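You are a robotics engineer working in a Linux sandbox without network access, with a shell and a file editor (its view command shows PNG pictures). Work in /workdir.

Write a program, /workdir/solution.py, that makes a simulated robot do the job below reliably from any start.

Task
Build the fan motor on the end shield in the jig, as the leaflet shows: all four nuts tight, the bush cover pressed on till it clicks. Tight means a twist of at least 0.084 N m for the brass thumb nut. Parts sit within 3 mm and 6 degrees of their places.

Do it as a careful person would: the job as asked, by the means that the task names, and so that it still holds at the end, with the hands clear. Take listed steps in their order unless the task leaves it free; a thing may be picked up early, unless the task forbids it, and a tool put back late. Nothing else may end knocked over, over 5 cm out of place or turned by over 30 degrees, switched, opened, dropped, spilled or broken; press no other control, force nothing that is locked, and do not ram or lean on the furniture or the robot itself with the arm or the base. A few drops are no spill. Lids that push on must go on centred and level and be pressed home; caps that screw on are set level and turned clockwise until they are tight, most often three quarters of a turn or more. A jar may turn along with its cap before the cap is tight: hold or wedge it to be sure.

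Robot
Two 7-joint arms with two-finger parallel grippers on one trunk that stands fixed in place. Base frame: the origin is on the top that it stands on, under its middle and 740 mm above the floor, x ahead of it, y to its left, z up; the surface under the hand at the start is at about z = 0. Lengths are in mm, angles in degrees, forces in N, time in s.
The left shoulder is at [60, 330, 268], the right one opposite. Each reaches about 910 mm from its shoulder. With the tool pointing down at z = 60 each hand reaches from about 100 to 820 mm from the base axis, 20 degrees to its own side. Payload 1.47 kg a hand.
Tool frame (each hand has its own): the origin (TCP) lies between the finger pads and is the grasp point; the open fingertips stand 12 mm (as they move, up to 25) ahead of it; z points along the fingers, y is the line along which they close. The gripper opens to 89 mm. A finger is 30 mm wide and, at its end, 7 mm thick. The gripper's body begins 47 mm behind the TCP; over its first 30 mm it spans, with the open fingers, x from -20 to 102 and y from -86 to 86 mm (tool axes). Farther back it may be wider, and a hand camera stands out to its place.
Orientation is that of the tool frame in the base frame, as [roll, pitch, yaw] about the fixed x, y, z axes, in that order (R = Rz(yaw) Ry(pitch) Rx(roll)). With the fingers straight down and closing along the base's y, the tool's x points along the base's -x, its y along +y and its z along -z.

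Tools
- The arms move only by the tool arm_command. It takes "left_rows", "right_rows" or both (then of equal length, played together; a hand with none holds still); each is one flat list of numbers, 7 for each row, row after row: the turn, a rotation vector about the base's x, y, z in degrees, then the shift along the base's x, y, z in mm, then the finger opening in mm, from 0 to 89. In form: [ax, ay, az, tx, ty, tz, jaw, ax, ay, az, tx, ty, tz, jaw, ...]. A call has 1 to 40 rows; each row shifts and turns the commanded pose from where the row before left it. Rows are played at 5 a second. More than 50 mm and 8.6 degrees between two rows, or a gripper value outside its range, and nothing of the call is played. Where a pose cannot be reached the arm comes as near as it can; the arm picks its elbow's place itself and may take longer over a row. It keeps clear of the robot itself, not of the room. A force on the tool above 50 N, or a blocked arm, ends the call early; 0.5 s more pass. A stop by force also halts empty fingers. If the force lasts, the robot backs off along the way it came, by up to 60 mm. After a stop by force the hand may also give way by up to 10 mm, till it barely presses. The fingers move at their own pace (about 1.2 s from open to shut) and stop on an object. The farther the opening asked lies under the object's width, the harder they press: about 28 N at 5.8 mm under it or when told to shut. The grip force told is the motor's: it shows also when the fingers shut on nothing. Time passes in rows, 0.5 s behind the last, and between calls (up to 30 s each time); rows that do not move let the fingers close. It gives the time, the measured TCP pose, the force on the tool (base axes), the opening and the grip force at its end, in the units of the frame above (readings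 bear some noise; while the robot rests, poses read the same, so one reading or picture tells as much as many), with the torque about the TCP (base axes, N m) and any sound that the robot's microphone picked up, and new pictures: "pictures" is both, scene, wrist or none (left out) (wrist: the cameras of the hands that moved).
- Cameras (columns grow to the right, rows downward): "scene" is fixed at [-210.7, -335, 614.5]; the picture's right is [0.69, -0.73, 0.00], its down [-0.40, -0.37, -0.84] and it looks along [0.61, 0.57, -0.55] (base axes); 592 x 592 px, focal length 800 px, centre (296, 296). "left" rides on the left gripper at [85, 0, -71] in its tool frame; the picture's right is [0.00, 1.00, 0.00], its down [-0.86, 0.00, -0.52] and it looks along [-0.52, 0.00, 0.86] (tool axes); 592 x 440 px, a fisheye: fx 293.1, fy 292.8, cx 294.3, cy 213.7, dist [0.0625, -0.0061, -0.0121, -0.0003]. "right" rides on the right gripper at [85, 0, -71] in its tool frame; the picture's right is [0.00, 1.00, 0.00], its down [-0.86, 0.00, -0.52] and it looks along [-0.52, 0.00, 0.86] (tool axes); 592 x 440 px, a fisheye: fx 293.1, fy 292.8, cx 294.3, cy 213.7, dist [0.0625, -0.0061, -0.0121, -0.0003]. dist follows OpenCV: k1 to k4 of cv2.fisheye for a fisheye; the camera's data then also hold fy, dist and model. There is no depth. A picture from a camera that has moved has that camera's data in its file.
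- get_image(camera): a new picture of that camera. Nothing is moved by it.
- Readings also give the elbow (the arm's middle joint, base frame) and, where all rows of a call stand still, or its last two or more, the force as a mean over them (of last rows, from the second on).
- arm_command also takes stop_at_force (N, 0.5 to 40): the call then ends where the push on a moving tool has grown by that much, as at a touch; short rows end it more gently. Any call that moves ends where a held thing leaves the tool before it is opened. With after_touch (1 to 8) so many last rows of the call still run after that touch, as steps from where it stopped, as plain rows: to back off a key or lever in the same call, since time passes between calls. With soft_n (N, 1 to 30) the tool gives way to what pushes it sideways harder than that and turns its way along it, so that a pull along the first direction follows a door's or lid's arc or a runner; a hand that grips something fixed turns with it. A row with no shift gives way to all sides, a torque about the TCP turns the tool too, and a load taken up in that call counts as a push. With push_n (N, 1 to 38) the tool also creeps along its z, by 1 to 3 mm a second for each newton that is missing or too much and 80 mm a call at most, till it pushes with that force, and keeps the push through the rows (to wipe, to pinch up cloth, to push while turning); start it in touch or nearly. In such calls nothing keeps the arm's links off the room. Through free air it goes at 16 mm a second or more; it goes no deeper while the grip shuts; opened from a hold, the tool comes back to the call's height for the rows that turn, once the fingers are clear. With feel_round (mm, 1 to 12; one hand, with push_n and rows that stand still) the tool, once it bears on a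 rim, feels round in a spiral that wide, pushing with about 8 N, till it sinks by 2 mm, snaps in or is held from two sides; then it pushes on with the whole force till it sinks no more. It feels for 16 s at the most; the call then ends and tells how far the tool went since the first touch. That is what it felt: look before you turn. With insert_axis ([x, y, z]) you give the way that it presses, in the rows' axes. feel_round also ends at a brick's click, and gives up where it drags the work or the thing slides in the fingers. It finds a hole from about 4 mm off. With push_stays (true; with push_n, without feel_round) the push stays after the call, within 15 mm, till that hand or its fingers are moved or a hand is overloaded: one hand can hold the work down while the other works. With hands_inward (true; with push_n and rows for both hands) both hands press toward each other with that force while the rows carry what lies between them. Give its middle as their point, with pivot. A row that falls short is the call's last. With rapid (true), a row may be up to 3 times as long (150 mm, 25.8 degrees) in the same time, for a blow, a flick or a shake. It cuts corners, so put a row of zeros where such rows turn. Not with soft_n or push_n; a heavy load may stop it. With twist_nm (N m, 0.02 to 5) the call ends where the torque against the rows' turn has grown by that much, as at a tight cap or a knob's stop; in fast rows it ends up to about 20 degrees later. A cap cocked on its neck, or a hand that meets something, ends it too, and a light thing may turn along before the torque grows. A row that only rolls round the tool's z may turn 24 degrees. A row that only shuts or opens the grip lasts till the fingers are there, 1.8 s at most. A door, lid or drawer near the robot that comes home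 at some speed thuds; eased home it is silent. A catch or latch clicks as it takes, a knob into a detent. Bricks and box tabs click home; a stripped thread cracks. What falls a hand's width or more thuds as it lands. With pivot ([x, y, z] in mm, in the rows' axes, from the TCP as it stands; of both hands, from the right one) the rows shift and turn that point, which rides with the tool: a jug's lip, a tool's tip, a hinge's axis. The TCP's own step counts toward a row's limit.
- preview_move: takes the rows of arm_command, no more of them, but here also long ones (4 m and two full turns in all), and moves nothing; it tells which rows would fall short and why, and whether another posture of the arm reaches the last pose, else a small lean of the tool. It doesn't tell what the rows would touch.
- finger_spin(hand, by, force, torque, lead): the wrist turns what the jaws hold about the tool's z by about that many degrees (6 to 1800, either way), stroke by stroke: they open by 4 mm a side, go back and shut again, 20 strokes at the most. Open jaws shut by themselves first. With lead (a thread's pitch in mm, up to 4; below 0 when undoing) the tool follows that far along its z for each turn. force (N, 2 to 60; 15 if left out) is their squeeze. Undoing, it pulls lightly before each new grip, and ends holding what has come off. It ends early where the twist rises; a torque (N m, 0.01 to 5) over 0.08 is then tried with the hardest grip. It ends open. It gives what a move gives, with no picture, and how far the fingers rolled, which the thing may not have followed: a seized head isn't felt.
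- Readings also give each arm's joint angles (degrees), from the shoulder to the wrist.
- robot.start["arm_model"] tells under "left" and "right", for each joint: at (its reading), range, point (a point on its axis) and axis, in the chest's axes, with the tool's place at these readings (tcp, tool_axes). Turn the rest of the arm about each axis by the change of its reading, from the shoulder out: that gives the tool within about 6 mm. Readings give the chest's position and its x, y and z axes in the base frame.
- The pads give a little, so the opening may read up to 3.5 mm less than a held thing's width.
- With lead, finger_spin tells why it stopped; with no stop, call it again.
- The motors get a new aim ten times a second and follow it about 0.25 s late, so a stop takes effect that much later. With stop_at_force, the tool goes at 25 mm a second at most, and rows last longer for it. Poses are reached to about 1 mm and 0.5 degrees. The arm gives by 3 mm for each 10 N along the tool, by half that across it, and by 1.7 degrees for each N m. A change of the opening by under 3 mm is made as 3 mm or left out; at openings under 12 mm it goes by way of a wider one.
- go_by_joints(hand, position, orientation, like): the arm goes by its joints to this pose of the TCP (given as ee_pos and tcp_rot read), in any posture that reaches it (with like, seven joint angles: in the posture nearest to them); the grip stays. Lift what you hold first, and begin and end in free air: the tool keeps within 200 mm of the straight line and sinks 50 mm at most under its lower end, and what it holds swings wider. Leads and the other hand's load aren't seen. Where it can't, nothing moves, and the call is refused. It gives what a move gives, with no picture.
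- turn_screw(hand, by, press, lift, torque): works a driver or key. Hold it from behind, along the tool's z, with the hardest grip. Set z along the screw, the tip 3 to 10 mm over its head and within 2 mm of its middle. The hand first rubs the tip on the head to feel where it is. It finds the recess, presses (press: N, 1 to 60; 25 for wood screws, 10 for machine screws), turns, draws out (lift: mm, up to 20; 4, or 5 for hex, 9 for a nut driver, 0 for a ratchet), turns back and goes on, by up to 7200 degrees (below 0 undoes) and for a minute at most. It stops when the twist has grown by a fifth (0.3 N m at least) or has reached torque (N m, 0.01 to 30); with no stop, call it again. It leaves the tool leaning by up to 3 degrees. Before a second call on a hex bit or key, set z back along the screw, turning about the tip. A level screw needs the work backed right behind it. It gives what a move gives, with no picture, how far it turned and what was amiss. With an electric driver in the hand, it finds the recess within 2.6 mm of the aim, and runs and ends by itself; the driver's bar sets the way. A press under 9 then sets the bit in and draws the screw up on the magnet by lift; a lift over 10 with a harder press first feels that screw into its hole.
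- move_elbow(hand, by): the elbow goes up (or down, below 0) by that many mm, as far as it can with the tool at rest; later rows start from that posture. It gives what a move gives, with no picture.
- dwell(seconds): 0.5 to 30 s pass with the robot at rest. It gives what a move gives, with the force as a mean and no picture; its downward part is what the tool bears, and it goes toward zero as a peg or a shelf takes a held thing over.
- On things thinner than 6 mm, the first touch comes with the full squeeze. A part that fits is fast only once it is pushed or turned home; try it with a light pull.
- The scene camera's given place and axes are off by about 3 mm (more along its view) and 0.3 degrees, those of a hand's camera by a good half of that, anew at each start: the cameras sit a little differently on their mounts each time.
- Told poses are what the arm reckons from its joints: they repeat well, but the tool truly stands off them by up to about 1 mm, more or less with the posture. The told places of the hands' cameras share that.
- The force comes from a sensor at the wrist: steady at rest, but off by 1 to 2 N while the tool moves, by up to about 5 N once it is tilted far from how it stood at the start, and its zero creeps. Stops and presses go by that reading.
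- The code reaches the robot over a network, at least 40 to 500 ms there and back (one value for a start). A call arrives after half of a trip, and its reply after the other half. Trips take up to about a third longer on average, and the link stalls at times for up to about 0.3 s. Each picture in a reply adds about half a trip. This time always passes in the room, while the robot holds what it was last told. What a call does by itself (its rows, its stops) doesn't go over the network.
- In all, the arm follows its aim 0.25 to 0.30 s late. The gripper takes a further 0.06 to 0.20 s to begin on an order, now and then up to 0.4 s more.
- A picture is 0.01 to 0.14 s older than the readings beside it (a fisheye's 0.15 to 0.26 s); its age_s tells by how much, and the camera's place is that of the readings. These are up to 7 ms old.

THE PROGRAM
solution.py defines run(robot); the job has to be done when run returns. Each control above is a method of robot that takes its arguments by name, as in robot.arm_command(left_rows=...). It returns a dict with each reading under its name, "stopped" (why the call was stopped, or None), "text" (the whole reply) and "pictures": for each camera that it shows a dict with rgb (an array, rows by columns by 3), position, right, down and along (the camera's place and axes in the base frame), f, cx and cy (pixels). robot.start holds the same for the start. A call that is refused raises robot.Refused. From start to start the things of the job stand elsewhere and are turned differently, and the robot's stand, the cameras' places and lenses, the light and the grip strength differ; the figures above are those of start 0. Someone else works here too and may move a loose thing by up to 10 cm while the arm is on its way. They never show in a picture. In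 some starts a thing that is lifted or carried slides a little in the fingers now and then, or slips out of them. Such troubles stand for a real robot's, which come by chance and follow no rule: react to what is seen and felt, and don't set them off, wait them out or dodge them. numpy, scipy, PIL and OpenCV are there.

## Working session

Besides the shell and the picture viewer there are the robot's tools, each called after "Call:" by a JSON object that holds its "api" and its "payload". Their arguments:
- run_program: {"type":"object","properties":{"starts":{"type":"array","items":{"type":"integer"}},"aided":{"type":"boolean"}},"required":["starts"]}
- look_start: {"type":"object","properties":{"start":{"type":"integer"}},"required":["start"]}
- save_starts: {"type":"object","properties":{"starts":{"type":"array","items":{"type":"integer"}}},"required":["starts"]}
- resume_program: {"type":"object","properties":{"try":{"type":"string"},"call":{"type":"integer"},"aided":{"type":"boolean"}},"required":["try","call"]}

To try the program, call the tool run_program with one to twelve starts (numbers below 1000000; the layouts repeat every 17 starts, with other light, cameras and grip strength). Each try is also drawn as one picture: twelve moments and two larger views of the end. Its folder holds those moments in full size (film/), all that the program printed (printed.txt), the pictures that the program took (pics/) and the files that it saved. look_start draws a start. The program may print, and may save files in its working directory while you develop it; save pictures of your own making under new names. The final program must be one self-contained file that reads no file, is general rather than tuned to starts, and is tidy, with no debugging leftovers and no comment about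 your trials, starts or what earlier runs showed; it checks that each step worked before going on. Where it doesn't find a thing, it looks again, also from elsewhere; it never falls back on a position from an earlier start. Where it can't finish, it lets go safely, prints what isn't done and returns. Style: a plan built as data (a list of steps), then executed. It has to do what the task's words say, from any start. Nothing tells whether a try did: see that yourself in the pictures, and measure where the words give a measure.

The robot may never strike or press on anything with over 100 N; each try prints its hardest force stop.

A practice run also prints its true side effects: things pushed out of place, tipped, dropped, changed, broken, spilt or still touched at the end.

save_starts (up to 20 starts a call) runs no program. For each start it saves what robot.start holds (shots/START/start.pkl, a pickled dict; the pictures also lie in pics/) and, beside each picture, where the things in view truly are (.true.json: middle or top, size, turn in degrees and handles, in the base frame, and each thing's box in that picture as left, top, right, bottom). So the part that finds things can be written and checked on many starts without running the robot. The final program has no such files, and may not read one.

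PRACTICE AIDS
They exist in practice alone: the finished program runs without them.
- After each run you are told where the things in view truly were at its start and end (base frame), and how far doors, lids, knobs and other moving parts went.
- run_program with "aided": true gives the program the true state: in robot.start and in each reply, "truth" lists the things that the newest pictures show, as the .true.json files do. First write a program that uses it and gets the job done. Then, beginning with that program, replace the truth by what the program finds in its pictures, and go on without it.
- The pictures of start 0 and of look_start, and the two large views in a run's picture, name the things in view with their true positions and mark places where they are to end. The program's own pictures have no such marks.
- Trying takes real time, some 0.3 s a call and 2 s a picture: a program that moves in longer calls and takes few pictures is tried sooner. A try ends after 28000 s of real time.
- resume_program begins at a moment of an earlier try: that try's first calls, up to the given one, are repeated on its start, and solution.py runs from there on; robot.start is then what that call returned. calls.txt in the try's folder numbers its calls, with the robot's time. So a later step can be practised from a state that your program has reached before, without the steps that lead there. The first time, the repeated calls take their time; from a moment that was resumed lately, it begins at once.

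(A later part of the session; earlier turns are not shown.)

```bash
cd /workdir; pkill -f rnd.py; cat src/a_geometry.py src/b_models.py
```

```text
"""Builds the fan motor on the end shield in the jig, step by step as the leaflet shows.

Lengths are in mm, angles in degrees, forces in N. A pose is a 4 x 4 matrix. The hand cameras
find the jig and the parts by matching their models; touch tells whether a part has gone home.
"""
from contextlib import suppress
from dataclasses import dataclass, replace
from functools import cached_property, lru_cache
from itertools import islice, pairwise, product
from operator import itemgetter

import cv2
import numpy as np
from numpy.linalg import inv, norm
from scipy.spatial.transform import Rotation, Slerp


class Trouble(Exception):
    """Something did not go as planned; the step may be tried again."""


class Impasse(Exception):
    """A part is lost, or it is in the motor but not home; the job cannot go on."""


# ---------------------------------------------------------------- poses and solids

def frame(shift=(0, 0, 0), turn=(0, 0, 0)):
    pose = np.eye(4)
    pose[:3, :3] = Rotation.from_rotvec(turn, degrees=True).as_matrix()
    pose[:3, 3] = shift
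    return pose


def raised(pose, height):
    return frame((0, 0, height)) @ pose


def hand_pose(point, facing, lean=0):
    """Fingers down, with the camera on the side of that bearing. A lean raises the camera."""
    return frame(point, (0, 0, facing)) @ frame(turn=(180, 0, 0)) @ frame(turn=(0, lean, 0))


def apply(pose, points):
    return np.asarray(points, float) @ pose[:3, :3].T + pose[:3, 3]


def unit(vector):
    return vector / np.maximum(norm(vector, axis=-1, keepdims=True), 1e-9)


def wrap(angle, period=360):
    return (angle + period / 2) % period - period / 2


def bearing(vector):
    return np.degrees(np.arctan2(vector[1], vector[0]))


def heading(angle):
    return np.array([np.cos(np.radians(angle)), np.sin(np.radians(angle)), 0])


def corner(one, other, opposite):
    """The angle between two sides of a triangle."""
    return np.degrees(np.arccos(np.clip((one ** 2 + other ** 2 - opposite ** 2) / (2 * one * other), -1, 1)))


def apart(one, other):
    """The level distance between two poses."""
    return norm(one[:2, 3] - other[:2, 3])


def turn_between(one, other):
    return np.degrees(Rotation.from_matrix(one[:3, :3].T @ other[:3, :3]).magnitude())


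def stride(one, other):
    """About how far the outermost part of a hand goes from one pose to the other."""
    return norm(one[:3, 3] - other[:3, 3]) + 2 * turn_between(one, other)


def glide(poses, step):
    """The same way, in even steps of that length and 8 degrees at the most."""
    turns = Rotation.from_matrix([pose[:3, :3] for pose in poses])
    points = np.array([pose[:3, 3] for pose in poses])
    times = np.cumsum([0] + [max(norm(a[:3, 3] - b[:3, 3]) / step, turn_between(a, b) / 8, 1e-6)
                             for a, b in pairwise(poses)])
    ticks = np.linspace(0, times[-1], int(np.ceil(times[-1])) + 1)
    points = np.transpose([np.interp(ticks, times, axis) for axis in points.T])
    return list(map(frame, points, Slerp(times, turns)(ticks).as_rotvec(degrees=True)))


def line(start, end):
    return np.linspace(start, end, int(np.clip(norm(np.subtract(end, start)) / 1.5, 2, 30)) + 1)


@dataclass(frozen=True)
class Round:
    """A cylinder along z, maybe with a bore. One without height is only a ring to look for."""
    radius: float
    low: float
    high: float
    x: float = 0
    y: float = 0
    bore: float = 0

    def shifted(self, x, y, z):
        return replace(self, x=self.x + x, y=self.y + y, low=self.low + z, high=self.high + z)

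    def at(self, angle, radius, height):
        return np.stack(np.broadcast_arrays(self.x + radius * np.cos(angle),
                                            self.y + radius * np.sin(angle), height), -1)

    def edges(self, eye):
        rings = {(radius, height) for radius in (self.radius, self.bore) if radius
                 for height in (self.low, self.high)}
        edges = [self.at(np.linspace(0, 2 * np.pi, int(np.clip(4 * radius, 10, 60))), radius, height)
                 for radius, height in sorted(rings)]
        if self.high > self.low:
            way = eye[:2] - (self.x, self.y)
            spread = np.arccos(self.radius / max(norm(way), self.radius))
            for angle in np.arctan2(way[1], way[0]) + np.array([spread, -spread]):
                edges.append(line(self.at(angle, self.radius, self.low), self.at(angle, self.radius, self.high)))
        return edges

    def crossing(self, start, way, grow):
        """For which t the lines start + t * way enter and leave."""
        offset = start[..., :2] - (self.x, self.y)
        square = (way[..., :2] ** 2).sum(-1)
        middle = -(offset * way[..., :2]).sum(-1) / square
        half = np.sqrt(np.maximum(middle ** 2 - ((offset ** 2).sum(-1) - (self.radius + grow) ** 2) / square, 0))
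        low, high = ((level - start[..., 2]) / way[..., 2] for level in (self.low - grow, self.high + grow))
        half = half * (self.high > self.low)
        return np.maximum(middle - half, np.minimum(low, high)), np.minimum(middle + half, np.maximum(low, high))

    def distance(self, points):
        side = np.hypot(points[..., 0] - self.x, points[..., 1] - self.y) - self.radius
        end = np.maximum(self.low - points[..., 2], points[..., 2] - self.high)
        return np.hypot(np.maximum(side, 0), np.maximum(end, 0)) + np.minimum(np.maximum(side, end), 0)


@dataclass(frozen=True)
class Block:
    """A box, given by its range along each axis."""
    x: tuple
    y: tuple
    z: tuple

    def shifted(self, *by):
        return Block(*((low + shift, high + shift) for (low, high), shift in zip((self.x, self.y, self.z), by)))

    def edges(self, eye):
        corners = list(product(self.x, self.y, self.z))
        return [line(a, b) for a, b in product(corners, corners) if a < b and np.not_equal(a, b).sum() == 1]

    def crossing(self, start, way, grow):
        low, high = np.transpose([self.x, self.y, self.z])
        near, far = (low - grow - start) / way, (high + grow - start) / way
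        return np.minimum(near, far).max(-1), np.maximum(near, far).min(-1)

    def distance(self, points):
        low, high = np.transpose([self.x, self.y, self.z])
        beyond = np.maximum(low - points, points - high)
        return norm(np.maximum(beyond, 0), axis=-1) + np.minimum(beyond.max(-1), 0)


@lru_cache(maxsize=None)
def wireframe(shape):
    return np.vstack([edge[::2] for solid in shape for edge in solid.edges(np.array([1e4, 0, 0]))])


@dataclass(frozen=True, eq=False)
class Body:
    """A tuple of solids at a pose."""
    shape: tuple
    pose: np.ndarray

    def moved(self, by):
        return replace(self, pose=by @ self.pose)

    @cached_property
    def points(self):
        return apply(self.pose, wireframe(self.shape))

    @cached_property
    def bounds(self):
        return self.points.min(0), self.points.max(0)

    @property
    def middle(self):
        points = wireframe(self.shape)
        return apply(self.pose, (points.min(0) + points.max(0)) / 2)

    def outline(self, eye):
        """Points on the edges that face the eye, and the way that the edges run there."""
        edges = [apply(self.pose, edge) for solid in self.shape for edge in solid.edges(apply(inv(self.pose), eye))]
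        points = np.vstack([edge[1:-1] for edge in edges])
        tangents = unit(np.vstack([edge[2:] - edge[:-2] for edge in edges]))
        shown = ~self.hides(points, eye)
        return points[shown], tangents[shown]

    def distance(self, points):
        local = apply(inv(self.pose), points)
        return np.min([solid.distance(local) for solid in self.shape], axis=0)

    def clears(self, other, margin):
        for one, two in ((self, other), (other, self)):
            low, high = two.bounds[0] - margin, two.bounds[1] + margin
            if (one.bounds[0] > high).any() or (one.bounds[1] < low).any():
                return True
            near = one.points[((one.points > low) & (one.points < high)).all(1)]
            if len(near) and two.distance(near).min() < margin:
                return False
        return True

    def hides(self, points, eye, grow=-0.15):
        back = inv(self.pose)
        start = apply(back, points)
        way = apply(back, eye) - start
        way[abs(way) < 1e-6] = 1e-6
        hidden = np.zeros(start.shape[:-1], bool)
        for solid in self.shape:
            enter, leave = solid.crossing(start, way, grow)
            hidden |= (enter < leave) & (leave > 0) & (enter < 1)
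        return hidden


# ---------------------------------------------------------------- the hand, the bench and the parts

CAMERA = frame((85, 0, -70.5), (0, -31.15, 0)) @ frame(turn=(0, 0, 90))
WRIST_POINT = (0, 0, -247)
SHOULDER = (0, 0, 268)      # from an arm's base
UPPER_ARM, FOREARM, CRANK = 297.7, 351.2, 76
STUDS = ((-23, -23), (-23, 23), (23, 23), (23, -23))


def reach_of_tips(width):
    """How far the fingertips stand ahead of the TCP."""
    return np.sqrt(55 ** 2 - (width / 2 - 9) ** 2) - 30.04


@lru_cache(maxsize=None)
def hand_shape(width):
    half, tip = width / 2, reach_of_tips(width)
    knuckle = max(60, half + 42)
    finger = [((-15, 15), (half, half + 7), (tip - 40, tip)),
              ((-9, 9), (half, half + 13), (tip - 55, tip - 9)),
              ((-11, 11), (half, half + 26), (tip - 62, tip - 34)),
              ((-11, 11), (half, knuckle), (-80, tip - 50))]
    return (*(Block(x, side, z) for x, y, z in finger for side in (y, (-y[1], -y[0]))),
            Block((-21, 21), (-52, 52), (-80, -47)), Block((-38, 38), (-52, 52), (-165, -80)),
            Block((-55, -30), (-18, 18), (-123, -80)), Block((38, 112), (-17, 17), (-125, -78)),
            Round(50, -290, -165))


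ROBOT = (*(solid for y in (-330, 330) for solid in (Round(64, 0, 16, 60, y), Round(50, 0, 200, 60, y),
                                                    Round(62, 200, 340, 60, y),
                                                    Block((-30, 20), (y - 22, y + 22), (20, 75)))),
         Round(48, 0, 85), Block((-110, 73), (-27, 27), (85, 110)),
         *(Round(32, 110 + 50 * rung, 160 + 50 * rung, -10 - 15 * rung) for rung in range(10)))
JIG = (Block((-54.4, 74.4), (-69.4, 69.4), (0, 20)), Block((-41.6, 41.6), (-41.6, 41.6), (20, 28)),
       *(Round(3.5, 20, 20.5, x, y) for x in (-45, 65) for y in (-60, 60)))
REAR_SHIELD = (Block((35.3, 56.7), (-21.3, 21.3), (24, 34.5)), Round(11.4, 24, 29, bore=8.7),
               *(Round(5, 24, 40.7, x, y) for x, y in STUDS), *(Round(2, 40.7, 95, x, y) for x, y in STUDS))
SHAFT_TIP = (Round(3.8, 100, 124.1), Round(2.6, 125.5, 125.5), Round(2.8, 125.5, 125.5))
RACK = (Block((104, 136), (130, 306), (0, 8)), Round(5, 8, 25, 120, 165),
        Round(9, 8, 28, 120, 220), Round(9, 8, 28, 120, 275), Block((-2, 42), (238, 282), (0, 14)))
WALLS = (Block((435, 600), (-900, 900), (0, 900)), Block((-500, 600), (615, 800), (0, 900)),
         Block((-500, 600), (-1000, -860), (0, 900)), Block((150, 435), (-900, -650), (0, 130)))
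BEYOND_BENCH = (Block((-900, -365), (-1200, 1200), (-5, 1)),)
LEAFLET = tuple(Block((10 * rung - 4, 196), (-211, 211), (20 * rung, 20 * rung + 20)) for rung in range(14))


@dataclass(frozen=True, eq=False)
class Part:
    name: str
    shape: tuple            # standing the right way up, with the middle of its foot at the origin
    tone: tuple             # against that of the bench mat
    grip: float             # the height of the fingertips over its foot
    symmetry: int = 0       # the least turn about z that leaves it the same; 0 if it is round
    reversible: bool = False

    @property
    def height(self):
        return max(wireframe(self.shape)[:, 2])

    @lru_cache(maxsize=None)
    def resting(self):
        """For each side that it may rest on, the ways in which it may be turned."""
        sides = [((0, 0, 0), range(0, self.symmetry or 1, 15))]
        if self.height > 10:
            sides.append(((0, 90, 0), range(0, 360, 10 if self.height > 50 else 20)))
        if self.symmetry == 180:
            sides.append(((90, 0, 0), range(0, 180, 15)))
        return [[Thing(self.shape, frame(turn=(0, 0, yaw)) @ frame(turn=tip), self).settled() for yaw in yaws]
                for tip, yaws in sides]


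@dataclass(frozen=True, eq=False)
class Thing(Body):
    part: Part
    ends_known: bool = False

    @property
    def upright(self):
        return self.pose[2, 2] > 0.7

    @property
    def lying(self):
        return abs(self.pose[2, 2]) <= 0.7

    @property
    def on_post(self):
        return self.upright and self.pose[2, 3] > 10

    def flipped(self):
        """The thing with its ends swapped."""
        middle = apply(self.pose, wireframe(self.shape[:1]).mean(0) * (0, 0, 1))
        return self.moved(frame(middle, (0, 0, 180) if self.lying else 180 * self.pose[:3, 0]) @ frame(-middle))

    def twins(self):
        """The thing in each pose that looks the same."""
        if not self.lying:
            return [replace(self, pose=self.pose @ frame(turn=(0, 0, yaw)))
                    for yaw in range(0, 360, self.part.symmetry or 15)]
        either_way = self.part.reversible or self.part is NUT and not self.ends_known
        return [self, self.flipped()] if either_way else [self]

    def settled(self):
        """The thing as it comes to rest on the bench."""
        axis = self.pose[:3, 2]
        normal = np.cross(axis, unit(axis * ((1, 1, 0) if self.lying else (0, 0, 1))))
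        turn = unit(normal) * np.degrees(np.arcsin(norm(normal)))
        thing = self.moved(frame(self.middle, turn) @ frame(-self.middle))
        return thing.moved(frame((0, 0, -thing.bounds[0][2])))


CAPACITOR = Part("capacitor", (Block((-7.5, 7.5), (-17.8, 17.8), (0, 26.5)),
                               *(Block((-0.4, 0.4), (y - 2.4, y + 2.4), (26.5, 31)) for y in (-10, 10))),
                 (-0.55, 0.18, 0.09), 15, 180)
BUSH = Part("bush", (Round(7.7, 0, 12.8, bore=4.8),), (-0.3, 0.42, -0.26), 6.5, reversible=True)
FELT = Part("felt ring", (Round(13.4, 0, 5.9, bore=8.8),), (0.4, 0.27, -0.05), -0.5, reversible=True)
STATOR = Part("stator", (Block((-29, 29), (-29, 29), (8.2, 32.2)), Round(24.5, 0, 40.7, bore=19.6),
                         *(Round(2.65, 32.2, 32.2, x, y) for x, y in STUDS)), (-0.45, 0.43, -0.04), 14, 90)
ROTOR = Part("rotor", (Round(15.2, 13.7, 37.6), Round(3.8, 0, 98.5)), (0, 0.17, 0.13), 80)
SPACER = Part("spacer", (Round(7.3, 0, 11.9, bore=4.6),), (-0.3, -0.08, 0.38), 3, reversible=True)
WASHER = Part("washer", (Round(10.5, 0, 3, bore=4.7),), (-0.1, 0.6, -0.05), -1, reversible=True)
FRONT_SHIELD = Part("front shield", (Block((-29, 29), (-29, 29), (17, 20.3)), Round(11.2, 20.3, 25, bore=9.2),
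                                     *(Round(5, 0, 17, x, y) for x, y in STUDS),
                                     *(Round(2.4, 20.3, 20.3, x, y) for x, y in STUDS)), (0.38, 0.19, 0.13), 13, 90)
NUT = Part("nut", (Round(6.3, 0, 17),), (-0.1, 0.3, -0.42), 7)
COVER = Part("cover", (Round(17, 0, 16.4, bore=5.1),), (-0.5, 0.18, 0.12), 8)
COLLAR = Part("collar", (Round(9, 0, 15.9, bore=4.5),), (0.48, 0.2, 0.09), 4, reversible=True)
RINGS_ON_POSTS = ((WASHER, (120, 165, 20)), (FELT, (120, 220, 20)), (FELT, (120, 275, 20)))
```

```bash
cd /workdir; cat dev/wrap.py dev/build.sh dev/probe4.py dev/lg.sh; wc runs/023_start105/log.txt; grep -n -i "bush\|Trying\|Stopped" runs/023_start105/log.txt | head -40; cat runs/023_start105/printed.txt | head -30
```

```text
# ======== development wrapper ========
import pickle as _pk, hashlib as _hl, time as _tm, traceback as _tb
np.set_printoptions(precision=1, suppress=True, linewidth=250)
_LOG = open('log.txt', 'w'); _META = open('meta.pkl', 'wb'); _T0 = _tm.time()
_N = {'bronze bush':BUSH,'wound stator':STATOR,'cage rotor':ROTOR,'blue spacer':SPACER,'front end shield':FRONT_SHIELD,'white shaft collar':COLLAR,'box capacitor':CAPACITOR,'brass thumb nut':NUT,'black bush cover':COVER,'felt oil ring':FELT,'red fibre washer':WASHER}
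class _S: n = 0; truth = None; job = None; clock = 0; tag = ''; step = -1
def log(*a): print(*a, file=_LOG, flush=True)
def _save(**k): _pk.dump(k, _META); _META.flush()
def _d(t): return f'{t.part.name}@{t.middle} ax{t.pose[:3,2].round(2).tolist()} yaw{bearing(t.pose[:3,0]):.0f}'
def _true(t):
    c = [x for x in _S.truth or [] if _N.get(x['name']) is t.part]
    return min(c, key=lambda x: norm(x['centre'] - t.middle)) if c else None
def _ts(t):
    x = _true(t); return '' if not x else f"TRUE {x['centre']} yaw {x['yaw']} tilt {x['tilt']} z {x['foot_top_z']}"
def _aside(o, h):
    b = np.array([60, 330 if h == 'left' else -330, 0]); w = o[h+'_ee_pos'] + Rotation.from_euler('xyz', o[h+'_tcp_rot'], degrees=True).apply((0, 0, -247))
    return np.cross(unit((w - b) * (1, 1, 0)), o[h+'_elbow'] - b)[2]
class _Proxy:
    def __init__(s, r): s.r = r; s.start = r.start; s.Refused = r.Refused
    def __getattr__(s, name):
        def call(**kw):
            try: o = getattr(s.r, name)(**kw)
            except s.Refused as e: log('  REFUSED', name, e); raise
            finally: _S.n += 1
            h = kw.get('hand') or ('left' if 'left_rows' in kw else 'right'); rows = kw.get(h + '_rows', [])
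            ex = [l[:230] for l in o['text'].split('\n') if not l.startswith(('left_', 'right_', 'chest', 'clock', 'left joints', 'right joints', 'truth', 'head pan', 'hardest press', 'stops so far'))]
            ex = ['TOUCH' if 'as was asked' in l else l for l in ex]
            if name == 'preview_move':
                if 'every row' not in o['text']: log('  .', _S.n, 'preview', h[0], ex)
                return o
            if o.get('pictures'): _S.truth = o.get('truth')
            _S.clock = o['clock']; opt = {k: v for k, v in kw.items() if 'rows' not in k and k not in ('hand', 'like', 'orientation', 'position')}
            log('  .', _S.n, f"{o['clock']:.0f}s", h[0], name if name != 'arm_command' else f'{len(rows)//7}r j{rows[-1]:.0f}', *(f'{k[:7]}={v}' for k, v in opt.items()), np.array(o[h+'_ee_pos']), 'F', np.array(o[h+'_contact_force']), 'w', o[h+'_width'], o[h+'_finger_force'], 'e%.0f/%.0f' % (o[h+'_joint angles'][2], _aside(o, h)), *ex, *(['OFF', np.round(kw['like']), np.round(o[h+'_joint angles'])] if 'like' in kw and max(abs(np.subtract(kw['like'], o[h+'_joint angles']))) > 8 else []))
            return o
        return call
def _trace(cls, name, before=None, after=None):
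    f = getattr(cls, name)
    def g(*a, **k):
        old = _S.tag
        if cls is Job and name != 'check_load': _S.tag = name
        try:
            if before: before(*a, **k)
            r = f(*a, **k)
            if after: after(r, *a, **k)
            return r
        finally: _S.tag = old
    setattr(cls, name, g)
def _state(job):
    b = job.bench
    return b and dict(jig=b.motor.pose, leaflet=b.room[-1].pose, room_jig=b.room[len(ROBOT)].pose, loose=[(t.part.name, t.pose, t.ends_known) for t in b.loose], step=len(PLAN) - len(b.unfitted), mounts=[a.mount for a in job.arms], homes=[a.home for a in job.arms], jaws=[a.jaw for a in job.arms])
def _shot(r, arm):
    _save(kind='shot', n=_S.n, tag=_S.tag, md5=_hl.md5(r[0]['rgb'].tobytes()).hexdigest(), cam={k: v for k, v in r[0].items() if k != 'rgb'}, tool=r[1], w=r[2], mount=arm.mount, hand=arm.name, truth=_S.truth, state=_state(_S.job), load=arm.hold and (arm.hold.load.part.name, arm.hold.load.pose, arm.hold.width))
_trace(Arm, 'shoot', after=_shot)
def _init(r, job, robot): _S.job = job
_trace(Job, '__init__', after=_init)
def _fit(job, step):
    st = _state(job); log(f"STEP {st['step']} {step.part.name} call {_S.n} t {_S.clock:.0f} real {_tm.time()-_T0:.0f}"); _save(kind='step', n=_S.n, state=st)
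_trace(Job, 'fit', before=_fit)
_trace(Job, 'survey', after=lambda r, job, *a: log('SURVEY jig', job.bench.motor.pose[:3, 3], round(bearing(job.bench.motor.pose[:3, 0]), 1), 'missing', [p.name for p in job.bench.missing()]))
_trace(Job, 'find'); _trace(Job, 'fetch'); _trace(Job, 'set_down')
_trace(Job, 'take', before=lambda job, t, m: log(' TAKE', m.arm.name[0], 'use' if m.hold.useful else 'SHIFT', _d(t), m.arm.stance(m.grasp).round(), '>', m.arm.stance(m.release).round()))
_trace(Bench, 'inspect', after=lambda r, b, v, t: log(' INSPECT', _d(t), '->', r and _d(r), 'score %.2f' % _S.score, _ts(r or t)))
def _cl(job, arm): _S.before = arm.hold.load
_trace(Job, 'check_load', before=_cl, after=lambda r, job, arm, *a: arm.hold and log(' LOAD shift', arm.hold.load.middle - _S.before.middle, 'lean %.1f' % arm.hold.upright_lean, _d(arm.load), _ts(arm.load)))
_trace(Job, 'insert', after=lambda r, job, arm, rel, step: log(' INSERTED', r, 'height %.1f' % job.height(arm, step), 'off', apply(inv(job.bench.motor.pose), arm.load.pose[:3, 3]) - step.seat))
def _vf(r, view, body, *a, **k):
    if body.shape is SHAFT_TIP: return
    if _S.tag in ('insert', 'set_down') or _S.tag == 'survey' and a[0][2] == 2: log('   fit', getattr(getattr(body, 'part', None), 'name', len(body.shape)), 'share %.2f' % r[1], r[0].middle - body.middle, 'turn %.1f' % turn_between(r[0].pose, body.pose))
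_ft = find_tip
def find_tip(*a):
    r = _ft(*a); log('   TIP', r[:3, 3]); return r
_ex = examine
def examine(*a):
    r = _ex(*a); _S.score = r[1]; return r
_trace(Arm, 'calibrate', after=lambda r, arm, *a: log('CAL', arm.name, arm.mount[:3, 3] - CAMERA[:3, 3]))
_trace(View, 'fit', after=_vf)
def _after(r, job, step):
    if AIDED_CHECK and _S.truth is not None:
        arm = max(job.arms, key=lambda a: stride(a.pose, a.home)); _S.tag = 'after'; arm.look()
        log(' AFTER', step.part.name, apply(job.bench.motor.pose, step.seat), _ts(Thing(step.part.shape, job.bench.motor.pose @ frame(step.seat), step.part)))
_trace(Job, 'fit', after=_after)
def _err(name):
    f = getattr(Job, name)
    def g(*a):
        try: return f(*a)
        except BaseException as e: log(' TROUBLE', name, e); raise
    setattr(Job, name, g)
_err('fit'); _err('recover'); _err('survey')
_soe = hollowness
def hollowness(view, nut):
    r = _soe(view, nut); x = _true(nut)
    t = None if not x else x['tilt'] > 90 if nut.upright else bool(heading(x['yaw']) @ nut.pose[:3, 2] > 0)
    log(' OPEN_END %.2f' % r, 'true', t); _save(kind='nut', n=_S.n, pose=nut.pose, said=r, true=t)
    return r
_run = run
def run(robot):
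    try: _run(_Proxy(robot))
    except BaseException:
        log(_tb.format_exc()); print(_tb.format_exc()[-300:])
    log(f'END t {_S.clock:.0f} real {_tm.time()-_T0:.0f}')
#!/bin/bash
# build.sh [final | flags...]
cd /workdir; python3 - "$@" <<'PY'
import sys,glob
s='\n\n\n'.join(open(f).read().strip('\n') for f in sorted(glob.glob('src/*.py')))+'\n'
if sys.argv[1:]!=['final']:
    s+='\nAIDED_CHECK=NUT_TRUTH=False\n'+open('dev/wrap.py').read()
    for a in sys.argv[1:]: s+=(open(a).read() if a.endswith('.py') else a)+'\n'
compile(s,'solution.py','exec'); open('solution.py','w').write(s); print(len(s.split('\n')),'lines')
PY
def _run(robot):
    global holds
    job = Job(robot); job.survey([s.part for s in PLAN]); b = job.bench
    plain = holds
    def slanted(thing, useful, cramped=False):
        if thing.part is NUT and thing.lying and _S.slant:
            return [] if useful else [h for lean in (_S.slant, 0) for turn in (45, 135, 225, 315) if (h := hold_of(thing, turn, lean, 0, 5, False, True))]
        return plain(thing, useful, cramped)
    holds = slanted
    b.is_handy = lambda *a: True
    for lean in (-30, -10):
        _S.slant = lean
        try:
            job.recover(); thing, move = job.approach(PLAN[8])
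            if job.take(thing, move): job.set_down(move.arm, move.release)
        except job.troubles as e: log('TROUBLE', e)
    _S.slant = 0; del b.is_handy
    for step in PLAN[:7]:
        for k in range(2 if step.part in (FELT, WASHER) else 0):
            try:
                job.recover()
                if k: b.loose = [t for t in b.loose if t.part is not step.part or not t.on_post]
                move = job.fetch(step); move.arm.rise(60, 30); job.recover()
            except job.troubles as e: log('TROUBLE', e)
        job.carry_out(step)
    job.leave()
#!/bin/bash
# lg.sh run start from to [brief]
f=$(ls -d /workdir/runs/$1_start$2)/log.txt
awk -v a=$3 -v b=$4 '/^STEP/{s=$2} s>=a&&s<=b' $f | grep -v "preview" | { [ -n "$5" ] && grep -E -v "^  \. " || grep -E -v "^  \. .*e-?[0-9]+/-?[0-9]+$|^   fit .* \[ *-?0\. +-?0\. +-?0\.\] turn 0.0" ; } | sed 's/the [a-z]* tool went since the first touch//; s/stopped in row [0-9]* ([a-z]* hand)//; s/; the commanded pose is now the measured one//; s/it sank and bears again, or is held from two sides/SANK/; s/ax\[-\?0.0, -\?0.0, 1.0\]/up/g; s/<run_path>.Trouble: //' | cut -c1-${W:-185}
  261  6108 29232 runs/023_start105/log.txt
127:STEP 1 bush call 153 t 214 real 337
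136: INSPECT bush@[174.9 232.3   6.4] ax[0.0, 0.0, 1.0] yaw0 -> bush@[174.4 232.    6.4] ax[0.0, 0.0, 1.0] yaw-0 score 0.73 TRUE [175.0, 231.0, 7.0] yaw -97.0 tilt 0 z [0.0, 13.0]
140: TROUBLE fit the bush is out of reach
141:STEP 1 bush call 168 t 228 real 354
187: INSPECT bush@[417.7 158.8   6.4] ax[0.0, 0.0, 1.0] yaw-0 -> bush@[417.1 159.3   6.4] ax[0.0, 0.0, 1.0] yaw0 score 0.93 TRUE [418.0, 159.0, 7.0] yaw -42.0 tilt 0 z [0.0, 13.0]
188: TAKE l use bush@[417.1 159.3   6.4] ax[0.0, 0.0, 1.0] yaw0 [-26. 396.  31. -34.   0.] > [-31. 224.  56.  31.   0.]
197:   fit bush share 0.59 [0.  0.1 0.5] turn 0.0
198: LOAD shift [0. 0. 0.] lean -0.0 bush@[233.  213.4 120.9] ax[-0.0, -0.0, 1.0] yaw-90 TRUE [234.0, 213.0, 121.0] yaw 17.0 tilt 0 z [115.0, 128.0]
200:  . 230 272s l 1r j0 [250.4 213.7 146.2] F [ 0.3  0.1 -0.3] w 0.0 17.9 e-1/3 stopped in row 1 (left hand): the held thing left the tool; the commanded pose is now the measured one
201: TROUBLE fit the bush has slipped
202:STEP 1 bush call 230 t 272 real 438
216: TROUBLE fit the bush is out of reach
217:STEP 1 bush call 244 t 277 real 463
220: TROUBLE fit the bush is out of reach
221:STEP 1 bush call 246 t 277 real 472
223: TROUBLE fit the bush is out of reach
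224:STEP 1 bush call 247 t 277 real 480
225: TROUBLE fit the bush is out of reach
226:STEP 1 bush call 247 t 277 real 485
227: TROUBLE fit the bush is out of reach
228:STEP 1 bush call 247 t 277 real 490
229: TROUBLE fit the bush is out of reach
259:<run_path>.Trouble: the bush is out of reach
Trying again: the bush is out of reach.
Trying again: the bush has slipped.
Trying again: the bush is out of reach.
Trying again: the bush is out of reach.
Trying again: the bush is out of reach.
Trying again: the bush is out of reach.
Trying again: the bush is out of reach.
5, in approach
    thing, move = self.choose(self.arms, self.find(step.part), step)
                  ~~~~~~~~~~~^^^^^^^^^^^^^^^^^^^^^^^^^^^^^^^^^^^^^^^
  File "solution.py", line 1277, in choose
    raise Trouble(f"the {step.part.name} is out of reach")
<run_path>.Trouble: the bush is out of reach
```

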